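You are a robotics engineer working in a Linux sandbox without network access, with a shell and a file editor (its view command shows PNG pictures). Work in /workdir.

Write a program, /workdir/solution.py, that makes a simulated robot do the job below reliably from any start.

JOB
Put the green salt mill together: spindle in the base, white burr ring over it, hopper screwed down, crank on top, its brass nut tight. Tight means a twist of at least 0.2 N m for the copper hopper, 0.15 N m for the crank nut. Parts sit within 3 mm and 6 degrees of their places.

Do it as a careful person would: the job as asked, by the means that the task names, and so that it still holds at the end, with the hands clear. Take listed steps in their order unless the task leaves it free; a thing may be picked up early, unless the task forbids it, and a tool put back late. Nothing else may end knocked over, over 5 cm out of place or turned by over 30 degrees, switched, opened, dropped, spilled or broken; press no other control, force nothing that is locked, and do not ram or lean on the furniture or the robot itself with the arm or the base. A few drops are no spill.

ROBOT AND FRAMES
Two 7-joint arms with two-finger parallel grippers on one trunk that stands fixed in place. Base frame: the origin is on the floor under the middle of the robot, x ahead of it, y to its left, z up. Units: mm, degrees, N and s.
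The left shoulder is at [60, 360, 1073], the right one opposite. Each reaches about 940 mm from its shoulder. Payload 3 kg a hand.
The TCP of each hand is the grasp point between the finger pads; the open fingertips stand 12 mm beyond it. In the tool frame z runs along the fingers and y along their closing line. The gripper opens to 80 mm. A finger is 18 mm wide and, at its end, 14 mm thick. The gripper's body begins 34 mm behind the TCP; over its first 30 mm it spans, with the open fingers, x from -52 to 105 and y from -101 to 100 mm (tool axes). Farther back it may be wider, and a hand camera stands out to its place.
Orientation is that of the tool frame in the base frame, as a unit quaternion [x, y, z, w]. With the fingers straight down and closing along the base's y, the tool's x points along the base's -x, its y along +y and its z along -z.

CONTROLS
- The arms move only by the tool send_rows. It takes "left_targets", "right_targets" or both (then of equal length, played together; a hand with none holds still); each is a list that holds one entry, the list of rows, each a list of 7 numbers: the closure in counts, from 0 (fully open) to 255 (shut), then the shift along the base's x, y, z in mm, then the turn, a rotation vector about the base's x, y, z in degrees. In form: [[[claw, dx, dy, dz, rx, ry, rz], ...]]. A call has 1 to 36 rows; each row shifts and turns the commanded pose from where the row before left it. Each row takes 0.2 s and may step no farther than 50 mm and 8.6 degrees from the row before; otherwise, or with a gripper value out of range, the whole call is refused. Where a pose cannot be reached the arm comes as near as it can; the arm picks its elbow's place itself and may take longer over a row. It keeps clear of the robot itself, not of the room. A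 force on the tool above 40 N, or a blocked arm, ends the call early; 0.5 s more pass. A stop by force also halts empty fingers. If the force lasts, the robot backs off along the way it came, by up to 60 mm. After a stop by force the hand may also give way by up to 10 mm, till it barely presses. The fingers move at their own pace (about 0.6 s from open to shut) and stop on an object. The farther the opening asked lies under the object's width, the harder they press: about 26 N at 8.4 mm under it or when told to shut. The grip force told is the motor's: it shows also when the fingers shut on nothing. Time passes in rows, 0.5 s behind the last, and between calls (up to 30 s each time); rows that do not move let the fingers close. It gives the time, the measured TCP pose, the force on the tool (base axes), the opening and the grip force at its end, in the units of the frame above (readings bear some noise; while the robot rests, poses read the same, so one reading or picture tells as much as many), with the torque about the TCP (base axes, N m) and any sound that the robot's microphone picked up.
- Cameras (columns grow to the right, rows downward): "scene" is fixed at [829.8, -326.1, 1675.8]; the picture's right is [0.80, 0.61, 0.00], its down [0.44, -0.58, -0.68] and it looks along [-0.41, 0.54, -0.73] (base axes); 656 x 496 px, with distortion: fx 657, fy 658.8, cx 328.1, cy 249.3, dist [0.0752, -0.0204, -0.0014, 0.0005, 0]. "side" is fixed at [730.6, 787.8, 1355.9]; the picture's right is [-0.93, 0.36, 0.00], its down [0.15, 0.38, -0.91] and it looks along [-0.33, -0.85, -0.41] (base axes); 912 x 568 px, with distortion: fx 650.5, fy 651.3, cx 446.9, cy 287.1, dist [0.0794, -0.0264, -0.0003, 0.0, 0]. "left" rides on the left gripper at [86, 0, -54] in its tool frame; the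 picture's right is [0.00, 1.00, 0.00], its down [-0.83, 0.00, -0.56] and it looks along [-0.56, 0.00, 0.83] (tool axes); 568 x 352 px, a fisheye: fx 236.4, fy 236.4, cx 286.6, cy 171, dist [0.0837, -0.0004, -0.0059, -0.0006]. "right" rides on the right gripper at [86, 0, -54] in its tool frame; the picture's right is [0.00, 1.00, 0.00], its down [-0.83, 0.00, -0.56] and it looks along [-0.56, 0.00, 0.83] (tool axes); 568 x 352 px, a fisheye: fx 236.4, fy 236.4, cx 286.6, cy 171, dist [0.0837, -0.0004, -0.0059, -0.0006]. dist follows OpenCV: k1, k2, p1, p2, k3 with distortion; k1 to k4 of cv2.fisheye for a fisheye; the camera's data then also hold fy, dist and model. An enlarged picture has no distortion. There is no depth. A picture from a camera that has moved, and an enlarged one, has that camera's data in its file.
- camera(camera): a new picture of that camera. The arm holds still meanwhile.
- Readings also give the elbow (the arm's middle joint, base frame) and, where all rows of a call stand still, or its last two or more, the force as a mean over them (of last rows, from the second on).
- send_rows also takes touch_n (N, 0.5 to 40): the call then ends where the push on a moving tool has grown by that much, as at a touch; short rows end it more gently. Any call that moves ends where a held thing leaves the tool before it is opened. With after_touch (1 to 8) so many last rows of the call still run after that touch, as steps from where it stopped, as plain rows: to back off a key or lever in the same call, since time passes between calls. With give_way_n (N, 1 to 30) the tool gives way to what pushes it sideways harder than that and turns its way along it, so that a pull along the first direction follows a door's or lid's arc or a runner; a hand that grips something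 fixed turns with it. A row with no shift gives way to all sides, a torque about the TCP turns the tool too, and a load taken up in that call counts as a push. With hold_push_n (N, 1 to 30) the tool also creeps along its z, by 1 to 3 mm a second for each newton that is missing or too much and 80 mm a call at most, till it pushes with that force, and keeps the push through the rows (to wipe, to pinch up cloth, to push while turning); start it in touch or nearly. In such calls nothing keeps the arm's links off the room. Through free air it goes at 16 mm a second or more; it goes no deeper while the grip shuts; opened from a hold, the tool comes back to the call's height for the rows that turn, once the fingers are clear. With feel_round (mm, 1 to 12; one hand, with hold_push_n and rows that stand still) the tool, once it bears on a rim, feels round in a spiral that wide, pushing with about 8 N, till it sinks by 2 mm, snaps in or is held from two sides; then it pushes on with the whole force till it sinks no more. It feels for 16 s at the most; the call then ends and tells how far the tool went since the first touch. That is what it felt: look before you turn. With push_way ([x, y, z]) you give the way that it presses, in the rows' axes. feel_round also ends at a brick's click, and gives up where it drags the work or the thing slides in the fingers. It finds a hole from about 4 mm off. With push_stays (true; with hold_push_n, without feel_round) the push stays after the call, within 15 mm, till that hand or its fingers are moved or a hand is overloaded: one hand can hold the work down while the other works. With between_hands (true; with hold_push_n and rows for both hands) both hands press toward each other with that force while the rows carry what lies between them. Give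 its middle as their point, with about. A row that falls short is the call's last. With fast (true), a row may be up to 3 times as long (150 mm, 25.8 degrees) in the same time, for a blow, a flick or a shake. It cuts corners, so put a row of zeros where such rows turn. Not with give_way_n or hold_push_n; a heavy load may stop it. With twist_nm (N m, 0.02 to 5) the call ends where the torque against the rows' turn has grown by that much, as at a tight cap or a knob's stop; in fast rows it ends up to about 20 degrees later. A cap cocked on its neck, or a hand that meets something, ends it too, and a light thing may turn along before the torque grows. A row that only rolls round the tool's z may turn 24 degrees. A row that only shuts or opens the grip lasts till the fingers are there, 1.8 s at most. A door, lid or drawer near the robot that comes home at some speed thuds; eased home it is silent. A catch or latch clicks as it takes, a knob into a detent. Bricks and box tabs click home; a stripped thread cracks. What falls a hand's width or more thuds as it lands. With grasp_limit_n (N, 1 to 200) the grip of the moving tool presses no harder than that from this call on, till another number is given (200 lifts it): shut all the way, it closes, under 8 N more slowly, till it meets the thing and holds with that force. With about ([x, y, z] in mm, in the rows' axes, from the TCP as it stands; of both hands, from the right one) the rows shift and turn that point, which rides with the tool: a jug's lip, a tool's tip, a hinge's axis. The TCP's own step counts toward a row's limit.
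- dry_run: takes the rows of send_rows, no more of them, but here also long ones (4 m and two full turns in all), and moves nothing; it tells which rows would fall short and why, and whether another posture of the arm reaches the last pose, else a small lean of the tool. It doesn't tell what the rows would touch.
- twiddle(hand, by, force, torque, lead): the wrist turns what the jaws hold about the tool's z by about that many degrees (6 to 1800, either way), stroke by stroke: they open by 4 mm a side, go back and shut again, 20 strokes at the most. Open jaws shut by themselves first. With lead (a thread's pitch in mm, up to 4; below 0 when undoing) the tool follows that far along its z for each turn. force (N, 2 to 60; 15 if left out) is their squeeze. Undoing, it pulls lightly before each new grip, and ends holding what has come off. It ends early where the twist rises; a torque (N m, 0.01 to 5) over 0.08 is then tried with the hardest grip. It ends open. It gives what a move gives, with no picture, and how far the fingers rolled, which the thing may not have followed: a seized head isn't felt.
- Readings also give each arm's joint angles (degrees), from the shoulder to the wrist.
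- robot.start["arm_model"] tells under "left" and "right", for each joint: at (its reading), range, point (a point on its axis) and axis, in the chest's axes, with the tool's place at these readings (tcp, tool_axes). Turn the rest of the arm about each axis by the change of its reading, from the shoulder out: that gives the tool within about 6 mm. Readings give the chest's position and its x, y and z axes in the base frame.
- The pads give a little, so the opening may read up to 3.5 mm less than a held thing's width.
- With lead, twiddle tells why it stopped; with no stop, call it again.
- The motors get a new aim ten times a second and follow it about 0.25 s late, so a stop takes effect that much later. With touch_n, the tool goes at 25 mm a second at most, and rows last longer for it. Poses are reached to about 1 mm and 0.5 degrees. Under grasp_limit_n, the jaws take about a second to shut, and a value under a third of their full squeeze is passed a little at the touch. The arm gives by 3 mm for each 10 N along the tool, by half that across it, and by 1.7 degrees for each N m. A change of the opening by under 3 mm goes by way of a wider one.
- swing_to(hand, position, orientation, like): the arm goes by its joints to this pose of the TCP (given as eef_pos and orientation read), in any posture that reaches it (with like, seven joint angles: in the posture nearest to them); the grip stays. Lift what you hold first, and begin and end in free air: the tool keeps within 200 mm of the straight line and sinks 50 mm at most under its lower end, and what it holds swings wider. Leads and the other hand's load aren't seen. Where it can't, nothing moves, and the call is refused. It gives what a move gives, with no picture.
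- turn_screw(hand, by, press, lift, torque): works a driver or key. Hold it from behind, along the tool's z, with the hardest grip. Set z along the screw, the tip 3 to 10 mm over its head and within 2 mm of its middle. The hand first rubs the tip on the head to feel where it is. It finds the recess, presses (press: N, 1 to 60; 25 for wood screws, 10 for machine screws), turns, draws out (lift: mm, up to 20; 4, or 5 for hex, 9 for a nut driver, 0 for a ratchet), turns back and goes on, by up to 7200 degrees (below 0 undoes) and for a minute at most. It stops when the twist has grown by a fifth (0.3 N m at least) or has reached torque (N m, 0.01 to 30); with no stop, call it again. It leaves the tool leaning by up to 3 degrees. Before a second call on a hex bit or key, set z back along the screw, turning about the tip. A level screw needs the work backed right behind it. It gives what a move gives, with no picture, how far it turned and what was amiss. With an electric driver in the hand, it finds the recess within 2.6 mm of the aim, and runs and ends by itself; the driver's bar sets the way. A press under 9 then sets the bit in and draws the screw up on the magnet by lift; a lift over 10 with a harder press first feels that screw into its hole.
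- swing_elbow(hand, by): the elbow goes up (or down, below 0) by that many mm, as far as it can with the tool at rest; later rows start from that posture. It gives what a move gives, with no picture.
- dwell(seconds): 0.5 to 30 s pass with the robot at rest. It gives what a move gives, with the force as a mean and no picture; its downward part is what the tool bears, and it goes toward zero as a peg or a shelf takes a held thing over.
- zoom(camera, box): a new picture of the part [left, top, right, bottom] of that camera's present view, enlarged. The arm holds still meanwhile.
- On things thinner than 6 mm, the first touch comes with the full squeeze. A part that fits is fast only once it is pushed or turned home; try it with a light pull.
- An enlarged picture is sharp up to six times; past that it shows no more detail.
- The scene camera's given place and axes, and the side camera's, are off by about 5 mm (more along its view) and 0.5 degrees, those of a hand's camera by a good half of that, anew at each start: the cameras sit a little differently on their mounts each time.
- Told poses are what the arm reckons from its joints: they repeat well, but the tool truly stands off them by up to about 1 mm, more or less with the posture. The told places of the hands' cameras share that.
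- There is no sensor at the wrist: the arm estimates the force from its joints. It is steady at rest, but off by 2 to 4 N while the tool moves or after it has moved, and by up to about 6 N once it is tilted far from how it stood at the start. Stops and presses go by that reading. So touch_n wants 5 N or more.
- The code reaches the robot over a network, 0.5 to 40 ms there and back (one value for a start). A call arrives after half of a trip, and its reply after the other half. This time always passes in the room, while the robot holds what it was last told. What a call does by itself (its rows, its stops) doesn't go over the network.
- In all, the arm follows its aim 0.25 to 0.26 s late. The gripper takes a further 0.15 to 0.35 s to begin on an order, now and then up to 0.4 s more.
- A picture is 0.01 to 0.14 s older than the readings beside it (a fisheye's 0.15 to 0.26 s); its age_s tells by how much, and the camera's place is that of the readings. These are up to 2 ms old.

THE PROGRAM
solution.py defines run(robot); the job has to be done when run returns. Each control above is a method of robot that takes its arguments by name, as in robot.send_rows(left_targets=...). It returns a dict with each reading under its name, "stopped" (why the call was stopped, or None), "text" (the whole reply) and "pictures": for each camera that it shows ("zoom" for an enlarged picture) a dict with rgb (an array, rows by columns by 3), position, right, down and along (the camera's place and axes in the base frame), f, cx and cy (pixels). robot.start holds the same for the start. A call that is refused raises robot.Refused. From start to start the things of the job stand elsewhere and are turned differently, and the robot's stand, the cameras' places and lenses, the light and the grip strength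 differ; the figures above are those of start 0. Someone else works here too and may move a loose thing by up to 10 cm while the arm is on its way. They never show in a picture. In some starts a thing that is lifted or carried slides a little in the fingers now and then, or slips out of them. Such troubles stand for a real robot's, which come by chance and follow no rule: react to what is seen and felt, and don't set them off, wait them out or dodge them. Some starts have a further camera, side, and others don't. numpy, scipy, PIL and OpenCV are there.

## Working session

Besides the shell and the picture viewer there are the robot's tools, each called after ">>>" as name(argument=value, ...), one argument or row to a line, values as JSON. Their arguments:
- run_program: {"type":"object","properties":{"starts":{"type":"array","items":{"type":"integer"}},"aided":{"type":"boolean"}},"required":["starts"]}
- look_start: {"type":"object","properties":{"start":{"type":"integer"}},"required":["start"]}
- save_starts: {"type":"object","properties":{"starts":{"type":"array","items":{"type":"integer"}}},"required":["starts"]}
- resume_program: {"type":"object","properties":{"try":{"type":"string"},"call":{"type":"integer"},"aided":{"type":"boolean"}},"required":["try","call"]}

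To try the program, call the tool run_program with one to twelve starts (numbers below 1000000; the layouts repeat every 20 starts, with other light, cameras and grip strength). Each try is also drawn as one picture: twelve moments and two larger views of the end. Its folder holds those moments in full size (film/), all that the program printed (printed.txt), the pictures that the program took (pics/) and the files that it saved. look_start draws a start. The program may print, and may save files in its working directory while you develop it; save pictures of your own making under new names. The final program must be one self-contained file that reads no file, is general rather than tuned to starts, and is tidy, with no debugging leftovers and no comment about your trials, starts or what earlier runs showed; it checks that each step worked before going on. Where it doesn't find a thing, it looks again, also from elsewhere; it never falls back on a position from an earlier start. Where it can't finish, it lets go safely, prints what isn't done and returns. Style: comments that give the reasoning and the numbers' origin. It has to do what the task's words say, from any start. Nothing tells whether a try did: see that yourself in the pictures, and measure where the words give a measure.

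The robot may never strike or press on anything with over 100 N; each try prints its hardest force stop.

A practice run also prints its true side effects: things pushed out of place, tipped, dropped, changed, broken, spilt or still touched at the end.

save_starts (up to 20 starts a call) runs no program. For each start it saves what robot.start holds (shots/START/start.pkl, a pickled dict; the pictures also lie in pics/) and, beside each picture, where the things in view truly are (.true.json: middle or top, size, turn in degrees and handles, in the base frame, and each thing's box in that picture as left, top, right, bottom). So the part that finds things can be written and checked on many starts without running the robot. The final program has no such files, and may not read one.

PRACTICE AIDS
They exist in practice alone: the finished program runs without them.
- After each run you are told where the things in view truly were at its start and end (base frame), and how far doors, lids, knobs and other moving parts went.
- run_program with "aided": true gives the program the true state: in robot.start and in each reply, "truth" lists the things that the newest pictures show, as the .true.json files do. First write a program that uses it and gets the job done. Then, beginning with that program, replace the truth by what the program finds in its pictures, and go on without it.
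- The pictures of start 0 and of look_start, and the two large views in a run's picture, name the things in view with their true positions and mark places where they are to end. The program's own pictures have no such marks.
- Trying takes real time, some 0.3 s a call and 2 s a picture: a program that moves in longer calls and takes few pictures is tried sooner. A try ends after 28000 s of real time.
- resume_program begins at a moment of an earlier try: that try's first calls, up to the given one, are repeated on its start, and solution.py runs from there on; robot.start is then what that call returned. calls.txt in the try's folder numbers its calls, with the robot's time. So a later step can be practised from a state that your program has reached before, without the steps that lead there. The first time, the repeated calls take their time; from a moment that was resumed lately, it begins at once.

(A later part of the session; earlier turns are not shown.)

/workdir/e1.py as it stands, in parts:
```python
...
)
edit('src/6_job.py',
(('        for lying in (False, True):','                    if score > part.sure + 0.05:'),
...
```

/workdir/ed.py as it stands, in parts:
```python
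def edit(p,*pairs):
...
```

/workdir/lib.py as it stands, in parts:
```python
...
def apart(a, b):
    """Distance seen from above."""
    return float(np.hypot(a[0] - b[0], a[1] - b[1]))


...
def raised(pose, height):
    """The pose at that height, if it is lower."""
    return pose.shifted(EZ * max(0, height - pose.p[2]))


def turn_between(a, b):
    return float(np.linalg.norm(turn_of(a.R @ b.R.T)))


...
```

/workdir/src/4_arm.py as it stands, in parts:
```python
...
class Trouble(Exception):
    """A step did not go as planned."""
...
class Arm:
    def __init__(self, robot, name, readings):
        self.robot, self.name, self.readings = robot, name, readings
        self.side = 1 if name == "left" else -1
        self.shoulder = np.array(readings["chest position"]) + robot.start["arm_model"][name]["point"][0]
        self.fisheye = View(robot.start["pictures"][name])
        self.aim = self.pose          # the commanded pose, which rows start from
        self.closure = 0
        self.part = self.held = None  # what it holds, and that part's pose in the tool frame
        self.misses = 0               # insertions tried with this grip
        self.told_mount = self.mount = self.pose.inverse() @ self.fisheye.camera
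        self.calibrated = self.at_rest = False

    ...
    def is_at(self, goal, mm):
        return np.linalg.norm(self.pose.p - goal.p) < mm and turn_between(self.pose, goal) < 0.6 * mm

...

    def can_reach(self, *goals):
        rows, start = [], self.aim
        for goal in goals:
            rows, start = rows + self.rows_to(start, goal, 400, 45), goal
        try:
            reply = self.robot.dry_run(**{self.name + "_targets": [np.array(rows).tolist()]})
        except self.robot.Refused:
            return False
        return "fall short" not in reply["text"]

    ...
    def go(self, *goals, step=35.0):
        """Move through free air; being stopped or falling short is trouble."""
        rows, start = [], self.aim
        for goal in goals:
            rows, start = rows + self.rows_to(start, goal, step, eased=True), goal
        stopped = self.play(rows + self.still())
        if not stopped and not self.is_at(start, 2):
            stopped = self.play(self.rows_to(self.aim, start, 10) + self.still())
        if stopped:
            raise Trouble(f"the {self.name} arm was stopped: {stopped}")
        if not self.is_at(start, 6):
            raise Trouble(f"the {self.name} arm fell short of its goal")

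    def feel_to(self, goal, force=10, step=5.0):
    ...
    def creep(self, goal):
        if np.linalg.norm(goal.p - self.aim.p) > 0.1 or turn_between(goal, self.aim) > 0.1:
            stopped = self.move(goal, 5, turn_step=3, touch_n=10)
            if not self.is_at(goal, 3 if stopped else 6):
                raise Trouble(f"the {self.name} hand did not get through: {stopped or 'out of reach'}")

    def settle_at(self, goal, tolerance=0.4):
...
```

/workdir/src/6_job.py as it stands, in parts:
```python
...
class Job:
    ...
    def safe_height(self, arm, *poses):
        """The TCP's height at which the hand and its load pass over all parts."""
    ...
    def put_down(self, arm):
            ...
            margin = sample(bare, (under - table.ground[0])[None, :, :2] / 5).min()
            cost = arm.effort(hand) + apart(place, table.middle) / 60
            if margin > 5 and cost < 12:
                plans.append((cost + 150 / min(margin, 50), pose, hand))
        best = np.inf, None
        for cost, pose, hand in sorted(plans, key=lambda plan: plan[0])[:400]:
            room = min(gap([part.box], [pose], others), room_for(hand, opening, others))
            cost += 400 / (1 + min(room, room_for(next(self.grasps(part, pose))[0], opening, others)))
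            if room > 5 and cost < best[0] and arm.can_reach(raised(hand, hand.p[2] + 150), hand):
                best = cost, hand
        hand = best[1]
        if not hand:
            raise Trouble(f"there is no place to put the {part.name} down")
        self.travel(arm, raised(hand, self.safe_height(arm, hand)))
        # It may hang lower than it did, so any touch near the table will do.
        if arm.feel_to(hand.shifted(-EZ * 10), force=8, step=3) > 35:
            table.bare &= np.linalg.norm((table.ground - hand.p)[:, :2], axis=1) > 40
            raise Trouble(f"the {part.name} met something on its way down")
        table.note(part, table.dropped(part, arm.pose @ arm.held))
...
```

```bash
cd /workdir && cat src/5_table.py src/2_shapes.py
```

```text
# ---------------------------------------------------------------------------
# Keeping track of what stands where
# ---------------------------------------------------------------------------

def table_grid(view, middle, radius, step):
    """Places step mm apart round the middle, at its height, that the view shows."""
    ticks = np.arange(-radius, radius, step)
    places = middle + np.array(np.meshgrid(ticks, ticks, [0])).reshape(3, -1).T
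    ahead = (places - view.camera.p) @ view.camera.axis > 50
    return places[ahead & view.contains(view.project(places))]


def has_tint(part, pose, view):
    """Against the table, colours vary little with the light; strong ones vary most."""
    return part.tint is None or (np.linalg.norm(tint_of(part.shape, pose, view) - part.tint)
                                 < 0.17 + 0.25 * np.linalg.norm(part.tint))


class Table:
    """The things as last seen. The mill is the base with what has been fixed to it for good."""

    def __init__(self):
        self.mill = Part("mill", BASE, GREEN)
        self.middle = None      # where the mill was last seen, at the height of the table
        self.places = {}        # poses of the mill and of the loose parts
        self.riders = {}        # poses, from the mill's middle, of the parts that are on it
        self.ground = None      # a grid of places 5 mm apart on the table's plane
        self.bare = False       # those that have been seen as white and blank
        self.bumps = []         # poses of the hand in which a grasp has failed

    @property
    def level(self):
        return self.middle[2]

    def note(self, part, pose):
        self.places[part] = pose
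        if part is self.mill:
            self.middle = pose.p

    def chart(self, view):
        if self.ground is None:
            ticks = np.arange(-400, 401, 5)
            self.ground = self.middle + np.stack(np.meshgrid(ticks, ticks, [0]), -1).reshape(-1, 3)
        blank = view.around(view.bareness(), self.ground, 3) > 0.93
        hand, tool = view.hand[0]
        self.bare |= blank & ~hand.hides(tool.inverse()(self.ground), tool.inverse()(view.camera.p))

    def bare_room(self):
        """For each place of the ground: how far the bare table top reaches round it.

        The top is the blank patch that surrounds the mill; an edge parts it from the floor.
        """
        side = round(np.sqrt(len(self.ground)))
        _, patches = cv2.connectedComponents(self.bare.reshape(side, side).astype(np.uint8), None, 4)
        near = self.bare & (np.linalg.norm(self.ground - self.middle, axis=1) < 150)
        top = np.bincount(patches.ravel()[near], minlength=2)[1:].argmax() + 1
        return 5 * cv2.distanceTransform(np.uint8(patches == top), cv2.DIST_L2, 3)

    def fix(self, part):
        """From now on the part counts as a piece of the mill's own shape."""
        del self.riders[part], self.places[self.mill]
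        self.mill = Part("mill", self.mill.shape.topped(part.shape, part.seat), None)
        self.note(self.mill, Pose(self.middle))

    def pose_of(self, part):
        return self.places.get(part) or Pose(self.middle) @ self.riders[part]

    def things(self, but=None):
        parts = [*self.places, *(self.riders if self.mill in self.places else ())]
        return [(part.shape, self.pose_of(part)) for part in parts if part is not but]

    def cloud(self, but=None):
        return np.vstack([np.zeros((0, 3))] + [pose(shape.cloud) for shape, pose in self.things(but)])

    def mill_cloud(self, radius, but=None):
        cloud = self.cloud(but)
        return cloud[np.hypot(*(cloud - self.middle)[:, :2].T) < radius]

    def fit(self, part, guess, view, freedoms, step, shape=None):
        view.blockers = view.hand + self.things(but=part)
        return fit(shape or part.shape, guess, view, freedoms, step)

    def dropped(self, part, pose):
        """The pose straight down on the table."""
        return pose.shifted(EZ * (self.level - pose(part.shape.cloud)[:, 2].min()))

    def locate(self, part, guess, view, span, rise=0):
        """Fit a thing that has come to rest on the table, up to span mm from the guess."""
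        lean = angle_between(guess.axis, EZ)
        topple = min((abs(tilt) - lean for tilt in (0, *part.fallen)), key=abs)
        guess = guess.turned(unit(np.cross(EZ, guess.axis)) * topple, guess(part.middle))
        guess = self.dropped(part, guess)
        freedoms = shifts(span, span, rise)
        if not part.round or abs(guess.axis[2]) < 0.9:
            freedoms.insert(0, Freedom(EZ, 75 * span / part.radius, guess(part.middle)))
        step = np.clip(2.5 / view.scale(guess.p), 1, 2)
        return self.fit(part, guess, view, freedoms, step)

    def recognise(self, part, guess, view, span):
        """The same, for a thing that may not be there at all."""
        pose, _ = self.locate(part, guess, view, span)
        return pose, match(part.shape, pose, view, both_ways=True)

    def in_sight(self, part, pose, view):
        view.blockers = view.hand + self.things(but=part)
        return len(view.edges_of(part.shape, pose)[0]) > 0.6 * len(part.shape.edges(pose, view.camera.p)[0])

    def review(self, view):
        """Check off all that the view should show, and forget what is no longer there."""
        for part in [part for part, pose in self.places.items() if self.in_sight(part, pose, view)]:
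            pose, score = self.locate(part, self.places.pop(part), view, 6)
            if score > part.sure - 0.1:
                self.note(part, pose)

    def unexplained(self, view):
        """The view's roughness with all known things wiped out."""
        rough = view.roughness()
        for shape, pose in self.things() + view.hand[1:]:
            points = pose(shape.cloud)
            if ((points - view.camera.p) @ view.camera.axis).min() > 20:
                hull = cv2.convexHull(view.project(points).astype(np.int32))
                cv2.fillPoly(rough, [hull], 0)
                cv2.polylines(rough, [hull], True, 0, 9)
        return rough

    def candidates(self, part, views, tilts):
        """(score, pose), the best first, where the views may show the part at one of those tilts."""
        found = []
        for view, tilt in itertools.product(views, tilts):
            # Only places on the table with unexplained edges near them are tried.
            step = min(part.radius / 5, 4 if part.round and tilt % 180 == 0 else 5)
            places = table_grid(view, self.middle, 450, step)
            if len(places):
                middles = places + part.resting(tilt)(part.middle)
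                places = places[(view.around(self.unexplained(view), middles, 8) > 0.04)
                                & (view.around(view.paleness(), places, part.radius) > 0.15)]
            for guess in spots(part, tilt, view, places, step, 10):
                if has_tint(part, guess, view) and self.in_sight(part, guess, view):
                    found.append(self.recognise(part, guess, view, step)[::-1])
        found.sort(key=lambda candidate: -candidate[0])
        return [(score, pose) for k, (score, pose) in enumerate(found) if score > part.sure - 0.1
                and all(apart(pose.p, better.p) > 10 for _, better in found[:k])]

    def identify(self, part, guess, view):
        """From afar a short part looks much the same however it rests; a closer view tells."""
        readings = [self.recognise(part, guess, view, 5)]
        if part.fallen and (readings[0][1] < 0.8 or guess.axis[2] < 0.9):
            step = max(1.2, part.radius / 15)
            places = table_grid(view, np.r_[guess(part.middle)[:2], self.level], 12 * step, step)
            readings += [self.recognise(part, pose, view, 2 * step) for tilt in (0, *part.fallen)
                         for pose in spots(part, tilt, view, places, step, 2)]
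            best, _ = max(readings, key=lambda reading: reading[1])
            readings.append(self.recognise(part, part.reversed(best), view, 4))
        return plainest(sorted(readings, key=lambda reading: (reading[0].axis[2] < 0.9, -reading[1])))

    def spot_base(self, view):
        """Find the base on a table of unknown height; its size tells how far off it is."""
        best = self.mill.sure, None
        for level in range(720, 1100, 40):
            places = table_grid(view, np.array([550.0, 0, level]), 550, 8)
            for guess in spots(self.mill, 0, view, places, 8, 2):
                if has_tint(self.mill, guess, view) and self.in_sight(self.mill, guess, view):
                    along = Freedom(guess.p - view.camera.p, 30)
                    pose, score = fit(BASE, guess, view, [along] + shifts(5, 5), 3)
                    best = max(best, (score, pose), key=lambda candidate: candidate[0])
        if best[1]:
            self.note(self.mill, best[1])

    def clutter(self, view, rough, points):
        """How much the view shows under those points that is no part, such as a plate's rim.

        The other things on this table are at most 25 mm high.
        """
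        points = points[points[:, 2] < self.level + 28] * (1, 1, 0) + EZ * self.level
        if not len(points):
            return 0.0
        return float(sample(rough, view.project([points + z * EZ for z in (0, 7, 14, 21)])).mean())


BASE = Shape(
    bodies=[(0, [(0, 0), (54, 0), (55, 1), (55, 9), (40, 22), (32, 40), (32, 59), (25, 59),
                 (25, 69), (24, 70), (21.5, 70), (20.5, 69), (20.5, 56), (5.5, 56), (4.3, 55),
                 (4.3, 40), (0, 40)])],
    rims=[(0, 54.7, 0.8), (0, 54.9, 9.2), (0, 31.9, 59), (0, 25, 68.9), (0, 24, 70),
          (0, 21.5, 70), (0, 20.4, 68.9), (0, 20.5, 56), (0, 5.5, 56), (0, 4.3, 54.9)],
    flanks=[(0, 32, 40, 32, 59)])
SPINDLE = Shape(
    bodies=[(0, [(0, 0), (3, 0), (4, 1), (4, 13), (15, 13), (8, 33), (6, 33), (6, 97.6),
                 (4, 97.6), (4, 107), (3, 107), (3, 115.6), (2, 116.7), (0, 116.7)])],
    rims=[(0, 15.05, 13.1), (0, 6, 33), (0, 6, 97.6), (0, 4.3, 106.7), (0, 1.9, 116.7)],
    flanks=[(0, 4, 1, 4, 13), (0, 15, 13, 9.3, 33), (0, 6, 33, 6, 97.6),
            (0, 4.3, 97.6, 4.3, 106), (0, 2.9, 108, 2.9, 115)])
RING = Shape(
    bodies=[(0, [(16.5, 0), (19.3, 0), (20, 1), (20, 21), (19.3, 22), (16, 22), (12, 12)])],
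    rims=[(0, 16.5, 0), (0, 19.3, 0), (0, 20, 1), (0, 20, 21), (0, 19.3, 22), (0, 15.95, 22)],
    flanks=[(0, 20, 1, 20, 21)])
HOPPER = Shape(
    bodies=[(0, [(25.5, 0), (29, 0), (29, 17), (27.5, 20), (27.5, 70), (28.5, 72), (27.8, 74),
                 (25.7, 74), (25.7, 30), (16, 14), (25.5, 12)])],
    rims=[(0, 25.5, 0), (0, 29, 0), (0, 28.45, 71.9), (0, 27.8, 74), (0, 25.75, 74),
          (0, 10.5, 74), (0, 6.6, 74)],
    flanks=[(0, 29, 0, 29, 17), (0, 27.45, 20, 27.45, 70)])
NUT = Shape(
    bodies=[(0, [(4.2, 0), (11.6, 0), (12, 1), (12, 12), (7, 17), (0, 17), (0, 12), (3.1, 12),
                 (3.1, 1.1)])],
    rims=[(0, 11.6, 0.2), (0, 12, 12), (0, 7, 17), (0, 4.2, 0), (0, 3.1, 1.1)],
    flanks=[(0, 12, 1, 12, 12), (0, 12, 12, 7, 17)])
# The spindle's upper end alone: shaft, hexagon and threaded tip.
SPINDLE_END = Shape(
    bodies=[(0, [(0, 60), (6, 60), (6, 97.6), (4.1, 97.6), (4.1, 106.5), (2.9, 107.6),
                 (2.9, 115.6), (2, 116.7), (0, 116.7)])],
    rims=[(0, 6, 97.6), (0, 2, 116.7)],
    flanks=[(0, 6, 90, 6, 97.6), (0, 2.9, 108, 2.9, 115)],
    lines=prism(6, 8.1, 97.7, 106.7) + polygon(6, 6.7, 107.7))
# The crank's frame is at its hub, x along its arm.
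KNOB_X = 80.0
CRANK = Shape(
    bodies=[(0, [(4.5, 0), (11, 0), (11, 10.2), (4.5, 10.2)]),
            (KNOB_X, [(0, 4), (5.5, 4), (6.9, 12), (11.3, 20), (11.3, 31), (6, 37), (0, 38)])],
    boxes=[((8, -5.7, 0.3), (86.7, 5.7, 3.9))],
    rims=[(0, 10.95, 0), (0, 10.95, 10.2), (KNOB_X, 11.3, 31)],
    flanks=[(0, 10.95, 0, 10.95, 10.2), (KNOB_X, 5.5, 4, 6.9, 12), (KNOB_X, 6.9, 12, 11.3, 20),
            (KNOB_X, 11.3, 20, 11.3, 31), (KNOB_X, 11.3, 31, 7, 36.5)],
    lines=polygon(6, 8.4, 10.2)
    + [((10, y, z), (87, y, z)) for y in (-6, 6) for z in (0, 4.2)]
    + [((87.1, -6, z), (87.1, 6, z)) for z in (0, 4.2)])
HUB = Shape(CRANK.bodies[:1], CRANK.rims[:2], CRANK.flanks[:1])
BLOCK = Shape(boxes=[((-27.7, -27.7, 0), (27.7, 27.7, 19.8))], rims=[(0, 4.5, 20)],
              lines=prism(4, 56, 0, 20))


class Part:
    """A part of the mill.

    tint:  its colour against the table's as log(red / green), log(blue / green)
    width: what the fingers close on
    grips: how far up from its foot the middle of the pads may be, the best first
    entry: the height of its foot over the table just before it meets the mill
    lands: that height once it bears on the mill, and seat: in the finished mill
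    play:  how far off the axis it may be and still find its way in
    fallen: the tilts about x at which it can come to rest after a fall
    """

    def __init__(self, name, shape, tint, width=0, grips=(), entry=0, lands=0, seat=0, play=0,
                 fallen=()):
        self.name, self.shape, self.tint, self.fallen = name, shape, tint, fallen
        self.width, self.grips = width, grips
        self.entry, self.lands, self.seat, self.play = entry, lands, seat, play
        self.round = not shape.boxes
        self.box = shape.cloud.min(0), shape.cloud.max(0)
        self.middle = np.mean(self.box, axis=0)
        self.radius = float(np.linalg.norm(shape.cloud - self.middle, axis=1).max())
        self.height = float(shape.cloud[:, 2].max())
        # True shapes match 0.7 to 0.95 of their edges and chance arrangements under 0.5;
        # the mirroring spindle and the mill with its faint rims match less, truly and by chance.
        self.sure = 0.45 if name in ("spindle", "mill") else 0.55

    def resting(self, tilt):
        """Its pose when it rests at that tilt with its middle over the origin."""
        # On its side the crank also dips, until both its ends touch.
        dips = (0,) if self.round or not tilt else range(-5, 6)
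        poses = [Pose(R=turn(EY * dip) @ turn(EX * tilt)) for dip in dips]
        poses = [pose.shifted(-np.r_[pose(self.middle)[:2], pose(self.shape.cloud)[:, 2].min()])
                 for pose in poses]
        return min(poses, key=lambda pose: pose(self.middle)[2])

    def reversed(self, pose):
        """The same place, end for end."""
        return pose.turned(180 * pose.R[:, 0], pose(self.middle))


GREEN, COPPER, BRASS, PLAIN = (-0.37, -0.29), (0.44, -0.39), (0.18, -0.52), (0.02, -0.03)
# The spindle's cone stands on the pocket's floor (56), its pin 13 below; the ring is on that
# floor too; the hopper on the shoulder; the crank on the shaft's end; the nut on the crank.
# Hopper and nut land on their threads, 3.2 turns of 2 mm and 5.5 turns of 1 mm above their seats.
spindle = Part("spindle", SPINDLE, PLAIN, 12, (86, 76, 66, 56, 44), 63, 43, 43, 2.2, fallen=(96.1,))
ring = Part("burr ring", RING, PLAIN, 40, (20, 15), 76, 56, 56, 1.0, fallen=(90, 180))
hopper = Part("hopper", HOPPER, COPPER, 55, (61,), 100, 66, 59.5, 1.0, fallen=(90.4, 180))
crank = Part("crank", CRANK, PLAIN, 22, (8,), 164, 140.6, 140.6, 0.9, fallen=(77, -77))
nut = Part("nut", NUT, BRASS, 24, (8,), 165, 156.3, 150.8, 1.0, fallen=(90, 135, 180))
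PARTS = (spindle, ring, hopper, crank, nut)
# No part of the mill, but it stands among them and the fingers must keep clear of it.
block = Part("wooden block", BLOCK, (0.24, -0.34))

# The dark pads run from 5 mm behind the TCP to the fingertips, so their middle is here:
PAD_MIDDLE = 3.5


def pad_edges(width):
    """The outlines of both pads as the hand's camera sees them, in the tool frame."""
    lines = [((8.75, 9.3, -5.2), (8.75, 9.3, 7.8)), ((8.75, 8.15, -5.2), (-8.75, 8.15, -5.2)),
             ((-8.75, 1, -5.2), (-8.75, 8.15, -5.2)), ((8.75, 1, -5.2), (8.75, 8.15, -5.2)),
             ((8.75, 2, 9.85), (8.75, 12, 9.85))]
    return Shape(lines=[[(x, side * (width / 2 + y), z) for x, y, z in line]
                        for line in lines for side in (-1, 1)])


# Boxes in the tool frame: the palm; then a box on its side, the camera, its stalk, the wrist.
PALM = [((-21, -102, -100), (21, 102, -35)), ((-28, -102, -100), (28, 102, -52))]
BODY = PALM + [((-53, -18, -84), (-21, 18, -43)), ((68, -16, -76), (96, 16, -34)),
               ((96, -16, -76), (106, 16, -44)), ((28, -8, -100), (70, 8, -62)),
               ((-45, -32, -300), (45, 32, -98)), ((-32, -70, -300), (32, 95, -98))]


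def fingers(width):
    boxes = []
    for side in (-1, 1):
        for x, y0, y1, z0, z1 in ((9, 0, 14, -5, 12), (11, 8, 27, -35, -5)):
            ys = sorted((side * (width / 2 + y0), side * (width / 2 + y1)))
            boxes.append(((-x, ys[0], z0), (x, ys[1], z1)))
    return boxes


def low_points(width):
    """Points under each fingertip, the box on the palm and the camera, with 3 mm to spare."""
    def grid(xs, ys, z):
        return np.array(list(itertools.product(np.linspace(*xs, 6), np.linspace(*ys, 6), [z])))
    return [*(grid((-12, 12), (side * width / 2, side * (width / 2 + 18)), 12) for side in (-1, 1)),
            grid((-60, -40), (-22, 22), -44), grid((80, 109), (-19, 19), -40)]


def corners(boxes):
    return np.array([corner for low, high in boxes for corner in itertools.product(*zip(low, high))])


def gap(boxes, hands, cloud):
    """The least distance (up to 25 mm) from a cloud of points to the boxes of a hand's poses."""
    low, high = np.array(boxes, np.float32).transpose(1, 0, 2)
    points = np.vstack([hand.inverse()(cloud) for hand in hands]).astype(np.float32)
    points = points[((points > low.min(0) - 25) & (points < high.max(0) + 25)).all(1), None]
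    outside = np.maximum(np.maximum(low - points, points - high), 0)
    return float(np.sqrt((outside ** 2).sum(2).min(initial=25 ** 2)))
```

```bash
cd /workdir && cat src/1_geometry.py | sed -n 1,90p; cat ed.py; cat build.sh; cat dev2.py
```

```text
# ---------------------------------------------------------------------------
# Poses
# ---------------------------------------------------------------------------

def unit(v):
    v = np.asarray(v, float)
    return v / np.maximum(np.linalg.norm(v, axis=-1, keepdims=True), 1e-9)


def turn(vector):
    """Rotation matrix (or a stack of them) of a rotation vector in degrees."""
    return Rotation.from_rotvec(np.array(vector, float), degrees=True).as_matrix()


def turn_of(matrix):
    return Rotation.from_matrix(matrix).as_rotvec(degrees=True)


def angle_between(a, b):
    return float(np.degrees(np.arccos(np.clip(unit(a) @ unit(b), -1, 1))))


def swing(a, b):
    """The shortest rotation that takes direction a to direction b."""
    return turn(unit(np.cross(a, b)) * angle_between(a, b))


def bearing(v):
    return float(np.degrees(np.arctan2(v[1], v[0])))


def heading(degrees):
    return turn(EZ * degrees) @ EX


def wrap(angle, period=360.0):
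    return (angle + period / 2) % period - period / 2


def apart(a, b):
    """Distance seen from above."""
    return float(np.hypot(a[0] - b[0], a[1] - b[1]))


class Pose:
    """A place p and axes R. Called with points, it takes them to the parent frame."""

    def __init__(self, p=(0, 0, 0), R=np.eye(3)):
        self.p, self.R = np.array(p, float), np.array(R, float)

    def __call__(self, points):
        return np.asarray(points, float) @ self.R.T + self.p

    def __matmul__(self, other):
        return Pose(self(other.p), self.R @ other.R)

    def inverse(self):
        return Pose(-self.R.T @ self.p, self.R.T)

    def shifted(self, by):
        return Pose(self.p + by, self.R)

    def turned(self, vector, about):
        R = turn(vector)
        return Pose(R @ (self.p - about) + about, R @ self.R)

    @property
    def axis(self):
        return self.R[:, 2]


def raised(pose, height):
    """The pose at that height, if it is lower."""
    return pose.shifted(EZ * max(0, height - pose.p[2]))


def turn_between(a, b):
    return float(np.linalg.norm(turn_of(a.R @ b.R.T)))


# ---------------------------------------------------------------------------
# What the parts look like (mm; each in its own frame, z up from its foot).
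# All sizes were measured from enlarged hand camera pictures.
# ---------------------------------------------------------------------------

class Shape:
    """A thing as the edges that a camera sees of it.

    bodies: (x, outline) of solids of revolution; they hide what is behind them
    rims:   (x, radius, z) of circular edges
def edit(p,*pairs):
    s=open(p).read()
    for a,b in pairs:
        if isinstance(a,tuple):
            i=s.index(a[0]); j=s.index(a[1],i) if a[1] else len(s); s=s[:i]+b+s[j:]
        else:
            assert s.count(a)==1,(p,a,s.count(a)); s=s.replace(a,b)
    open(p,'w').write(s)
#!/bin/bash
cd /workdir; cat src/*.py "$@" > solution.py; cat src/*.py > lib.py


# ======================= dev hooks =======================
import pickle, time
LOG=[]; TRUTH={}; LASTV=[None]; SEEN={}
def dev_draw(view,items,tag=''):
    im=(255*(view.rgb/255)**.7).astype(np.uint8)
    for (shape,pose),col in zip(items,[(255,0,0),(0,255,255),(255,0,255),(255,255,0)]*3):
        P,_=view.edges_of(shape,pose)
        for u in view.project(pose(P)): cv2.circle(im,tuple(np.round(u*16).astype(int).tolist()),12,col,-1,cv2.LINE_AA,4)
    cv2.putText(im,tag,(4,im.shape[0]-8),0,.55,(255,0,0),1)
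    LOG.append(tag); cv2.imwrite(f'fit_{len(LOG):03d}.jpg',im[...,::-1])
def nm(shape):
    return next((k for k,v in globals().items() if v is shape),'MILL' if shape.bodies else 'pads')
def ps(p): return f"{np.round(p.p,1).tolist()} ax{np.round(np.degrees(np.arcsin(np.clip(p.axis[:2],-1,1))),1).tolist()}{' up' if p.axis[2]>.5 else ' down' if p.axis[2]<-.5 else ' side'} yaw{bearing(p.R[:,0]):.1f}"
_LF=open('log.txt','w')
def log(*a): _LF.write(' '.join(map(str,a))+'\n'); _LF.flush()
_print=print
def print(*a): _print(*a); log('!!',*a)
import sys
_fit=fit
def fit(shape,guess,views,*a,**k):
    p,s=_fit(shape,guess,views,*a,**k); names=[sys._getframe(i).f_code.co_name for i in (1,2,3,4)]
    if 'candidates' in names or 'identify' in names or 'spot_base' in names: return p,s
    who=next(n for n in names if n not in('fit','locate','slid','recognise'))
    log(f'    fit#{len(LOG)+1} {who} {nm(shape)} {ps(p)} s={s:.2f} moved {np.round(p.p-guess.p,1).tolist()}')
    dev_draw(views,[(shape,p)],f'{len(LOG)+1} {who} {nm(shape)} {s:.2f}'); return p,s
_cand=Table.candidates
def candidates(self,part,views,tilt,**k):
    t=time.process_time(); r=_cand(self,part,views,tilt,**k); r and log(f'    cand {part.name} tilt {tilt}:',[(round(s,2),np.round(p.p[:2]).tolist()) for s,p in r[:4]],f'{time.process_time()-t:.1f}s'); return r
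Table.candidates=candidates
_id=Table.identify
def identify(self,part,guess,view):
    p,s=_id(self,part,guess,view); q=SEEN.get(part.name.split()[-1].replace('mill','base'))
    log(f'    ident {part.name} {ps(p)} s={s:.2f}', 'TRUE' if q and apart(q['centre'],p(part.middle))<12 else 'FALSE', q and q.get('tilt')); dev_draw(view,[(part.shape,p)],f'{len(LOG)+1} ident {s:.2f}'); return p,s
Table.identify=identify
_call=Arm.call
def call(self,control,**a):
    r=_call(self,control,**a)
    o={k:v for k,v in a.items() if not k.endswith('targets')}
    extra=[l for l in r['text'].split('\n') if not l.startswith(('left','right','chest','time_s'))]
    if r.get('stopped') or extra or (o and control!='dwell'):
        log(f"    [{r.get('time_s')}] {self.name} {control} {o} -> {self.pose.p.tolist()} yaw {self.yaw_of(self.pose):.0f} tilt {angle_between(self.pose.axis,-EZ):.0f} w={self.width} gf={self.readings[self.name+'_grip_force']} F={self.force.tolist()} Tz={self.torque[2]} | {' / '.join(extra)[:260]}")
    return r
Arm.call=call
_rt=Job.roll_tight
def roll_tight(self,arm,part,deg):
    F=[]
    for _ in _rt(self,arm,part,deg):
        F.append(self.other(arm).force[:2]); yield
    if part is nut:
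        arm.rest(2); d=np.array(F)-self.other(arm).force[:2]; log('  PUSH',np.round(d@unit(d.sum(0)),1).tolist())
Job.roll_tight=roll_tight
_zoom=Arm.zoom
def zoom(self,middle,half):
    rb=self.robot; z=rb.zoom
    class P:
        def __getattr__(s,n): return getattr(rb,n)
        def zoom(s,**k):
            r=z(**k); ch=[]; SEEN.clear()
            for t in r.get('truth',[]):
                v=(t['centre'],t.get('tilt')); n=t['name'].split()[-1]
                if n in TRUTH and (np.abs(np.subtract(TRUTH[n][0],v[0])).max()>=1 or TRUTH[n][1]!=v[1]): ch.append((n,v[0],t.get('yaw'),v[1]))
                TRUTH[n]=v; SEEN[n]=t
            if ch: log('    truth',ch)
            return r
    self.robot=P()
    try: LASTV[0]=_zoom(self,middle,half); return LASTV[0]
    finally: self.robot=rb
Arm.zoom=zoom
def _trace(name):
    f=getattr(Job,name)
    def g(self,*a,**k):
        log(f"[{self.arms[0].readings['time_s']} cpu {time.process_time():.0f}] {name}",*[x.name for x in a if hasattr(x,'name')]); r=f(self,*a,**k)
        if name=='plan_grasp': log('    ->',r[0].name,np.round(r[1].p,1).tolist(),f'yaw {r[0].yaw_of(r[1]):.0f} tilt {-np.degrees(np.arcsin(r[1].R[2,0])):.0f}')
        if name=='see_held': log('    held',ps(a[0].held))
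        return r
    setattr(Job,name,g)
for _n in 'mount pick plan_grasp insert see_held check_seat screw_down block_crank recover go_to_lookout put_down'.split():
    if hasattr(Job,_n): _trace(_n)

_NS=[0]
def _dump(name):
    f=getattr(Job,name); pp=lambda q:(q.p.copy(),q.R.copy())
    def g(self,arm,*a):
        t=self.table
        rec=dict(method=name,args=[x.name for x in a],arm=arm.name,part=arm.part and arm.part.name,held=arm.part and pp(arm.held),
                 middle=t.middle.copy(),places={k.name:pp(v) for k,v in t.places.items()},riders={k.name:pp(v) for k,v in t.riders.items()},nfixed=len(t.mill.shape.bodies)-1)
        first=[]; look=arm.look
        def lk(*b):
            v=look(*b)
            if not first: first.append(1); rec.update(png=cv2.imencode('.png',v.rgb)[1],camera=pp(v.camera),tool=pp(v.tool),focal=v.focal,centre=v.centre,width=arm.width,truth=dict(SEEN),pose=pp(arm.pose))
            return v
        arm.look=lk
        try: r=f(self,arm,*a)
        finally:
            del arm.look
            if first: _NS[0]+=1; pickle.dump(rec,open(f'see_{_NS[0]:03d}.pkl','wb'))
        n={'burr ring':'ring'}
        if name=='see_held':
            k=n.get(arm.part.name,arm.part.name); tr=rec['truth'].get(k); now=Pose(*rec['tool'])@arm.held; was=Pose(*rec['tool'])@Pose(*rec['held'])
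            if tr: log(f'  HELD {k} true-est {np.round(np.array(tr["centre"])-now(arm.part.middle),1).tolist()} true-prior {np.round(np.array(tr["centre"])-was(arm.part.middle),1).tolist()} tilt true {tr.get("tilt")} est {angle_between(now.axis,EZ):.1f}')
        return r
    setattr(Job,name,g)
for _n in 'see_held see_mill see_rider see_spindle_end see_loose'.split(): _dump(_n)
```

```bash
cd /workdir && python3 - <<'E'
from ed import edit
edit('src/4_arm.py',
 ("        self.misses = 0               # insertions tried with this grip\n",
  "        self.misses = 0               # insertions tried with this grip\n        self.beyond = []              # goals that it has fallen short of\n"),
 ("""    def can_reach(self, *goals):
        rows, start = [], self.aim
""","""    def can_reach(self, *goals):
        if any(apart(goal.p, old.p) < 40 and turn_between(goal, old) < 25
               for goal in goals for old in self.beyond):
            return False
        rows, start = [], self.aim
"""),
 ("""        if not self.is_at(start, 6):
            raise""","""        if not self.is_at(start, 6):
            self.beyond.append(start)
            raise"""),
 ("""            if not self.is_at(goal, 3 if stopped else 6):
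                raise Trouble(f"the {self.name} hand did not get through: {stopped or 'out of reach'}")
""","""            if stopped and not self.is_at(goal, 3):
                raise Trouble(f"the {self.name} hand did not get through: {stopped}")
            if not self.is_at(goal, 6):
                self.beyond.append(goal)
                raise Trouble(f"the {self.name} arm fell short of its goal")
"""))
edit('src/6_job.py',
 ("""            if room > 5 and cost < best[0] and arm.can_reach(raised(hand, hand.p[2] + 150), hand):
                best = cost, hand
""","""            if room > 5 and cost < best[0]:
                if arm.can_reach(raised(hand, self.safe_height(arm, arm.aim, hand)), hand):
                    best = cost, hand
"""))
E
./build.sh dev2.py && python3 -c "import solution" && cat lg.sh
```

```text
#!/bin/bash
# lg.sh RUN START [from-pattern] [n]
f=/workdir/runs/$(printf %03d $1)_start$2/log.txt
awk -v p="${3:-.}" '$0~p{f=1} f' $f | grep -v "touch_n': 10} .*| *$\| review \|cand \| search \| see_held [A-Z]\|    held " | head -${4:-50} | cut -c1-${5:-230}
```

>>> run_program(
  starts=[50,70],
  aided=true,
)

```text
start 50: the program ran to its end; ended at 1088 s after 542 calls; force stops 0; side effects: none; picture: runs/058_start50/film.png
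truly, at the start (base frame, mm): salt mill base middle [581.0, 167.0, 953.0], turned 6.0 degrees; burr spindle middle [490.0, -4.0, 976.0], turned -39.0 degrees; burr ring middle [587.0, 58.0, 929.0], turned 4.0 degrees; mill crank middle [458.0, 172.0, 937.0], turned 138.0 degrees; copper hopper middle [572.0, -14.0, 955.0], turned 97.0 degrees; crank nut middle [498.0, 56.0, 926.0], turned 94.0 degrees; spindle block middle [597.0, 275.0, 928.0], turned -90.0 degrees; dinner plate middle [795.0, 130.0, 930.0], turned -90.0 degrees
truly, at the end (base frame, mm): salt mill base middle [581.0, 167.0, 953.0], turned -11.0 degrees; burr spindle middle [581.0, 167.0, 1019.0], turned -133.0 degrees; burr ring middle [581.0, 167.0, 985.0], turned -88.0 degrees; mill crank middle [598.0, 129.0, 1077.0], turned -65.0 degrees; copper hopper middle [581.0, 167.0, 1015.0], turned 15.0 degrees; crank nut middle [581.0, 166.0, 1077.0], turned 17.0 degrees
truly, parts that move: end drawer slides from 0 (shut) to 400 (open) mm: 0 at the start, 0 to 0 on the way, 0 at the end; linen drawer slides from 0 (shut) to 400 (open) mm: 0 at the start, 0 to 0 on the way, 0 at the end
burr ring: as it is held, the burr ring cannot be brought to the mill
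nut: the nut slipped out of the fingers
nut: as it is held, the nut cannot be brought to the mill
nut: the nut slipped out of the fingers
The mill is together.

start 70: the program ran to its end; ended at 1066 s after 504 calls; force stops 0; side effects: none; picture: runs/058_start70/film.png
truly, at the start (base frame, mm): salt mill base middle [581.0, 167.0, 953.0], turned 6.0 degrees; burr spindle middle [490.0, -4.0, 976.0], turned -39.0 degrees; burr ring middle [587.0, 58.0, 929.0], turned 4.0 degrees; mill crank middle [458.0, 172.0, 937.0], turned 138.0 degrees; copper hopper middle [572.0, -14.0, 955.0], turned 97.0 degrees; crank nut middle [498.0, 56.0, 926.0], turned 94.0 degrees; spindle block middle [597.0, 275.0, 928.0], turned -90.0 degrees; dinner plate middle [795.0, 130.0, 930.0], turned -90.0 degrees; kitchen roll middle [995.0, 15.0, 1033.0], turned -90.0 degrees; cooling rack middle [805.0, 490.0, 927.0], turned -90.0 degrees
truly, at the end (base frame, mm): salt mill base middle [581.0, 168.0, 953.0], turned -10.0 degrees; burr spindle middle [581.0, 168.0, 1019.0], turned -134.0 degrees; burr ring middle [581.0, 169.0, 985.0], turned -62.0 degrees; mill crank middle [598.0, 130.0, 1077.0], turned -66.0 degrees; copper hopper middle [581.0, 168.0, 1015.0], turned 18.0 degrees; crank nut middle [581.0, 168.0, 1077.0], turned 110.0 degrees
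truly, parts that move: end drawer slides from 0 (shut) to 400 (open) mm: 0 at the start, 0 to 0 on the way, 0 at the end
burr ring: as it is held, the burr ring cannot be brought to the mill
nut: the nut slipped out of the fingers
nut: as it is held, the nut cannot be brought to the mill
The mill is together.
```

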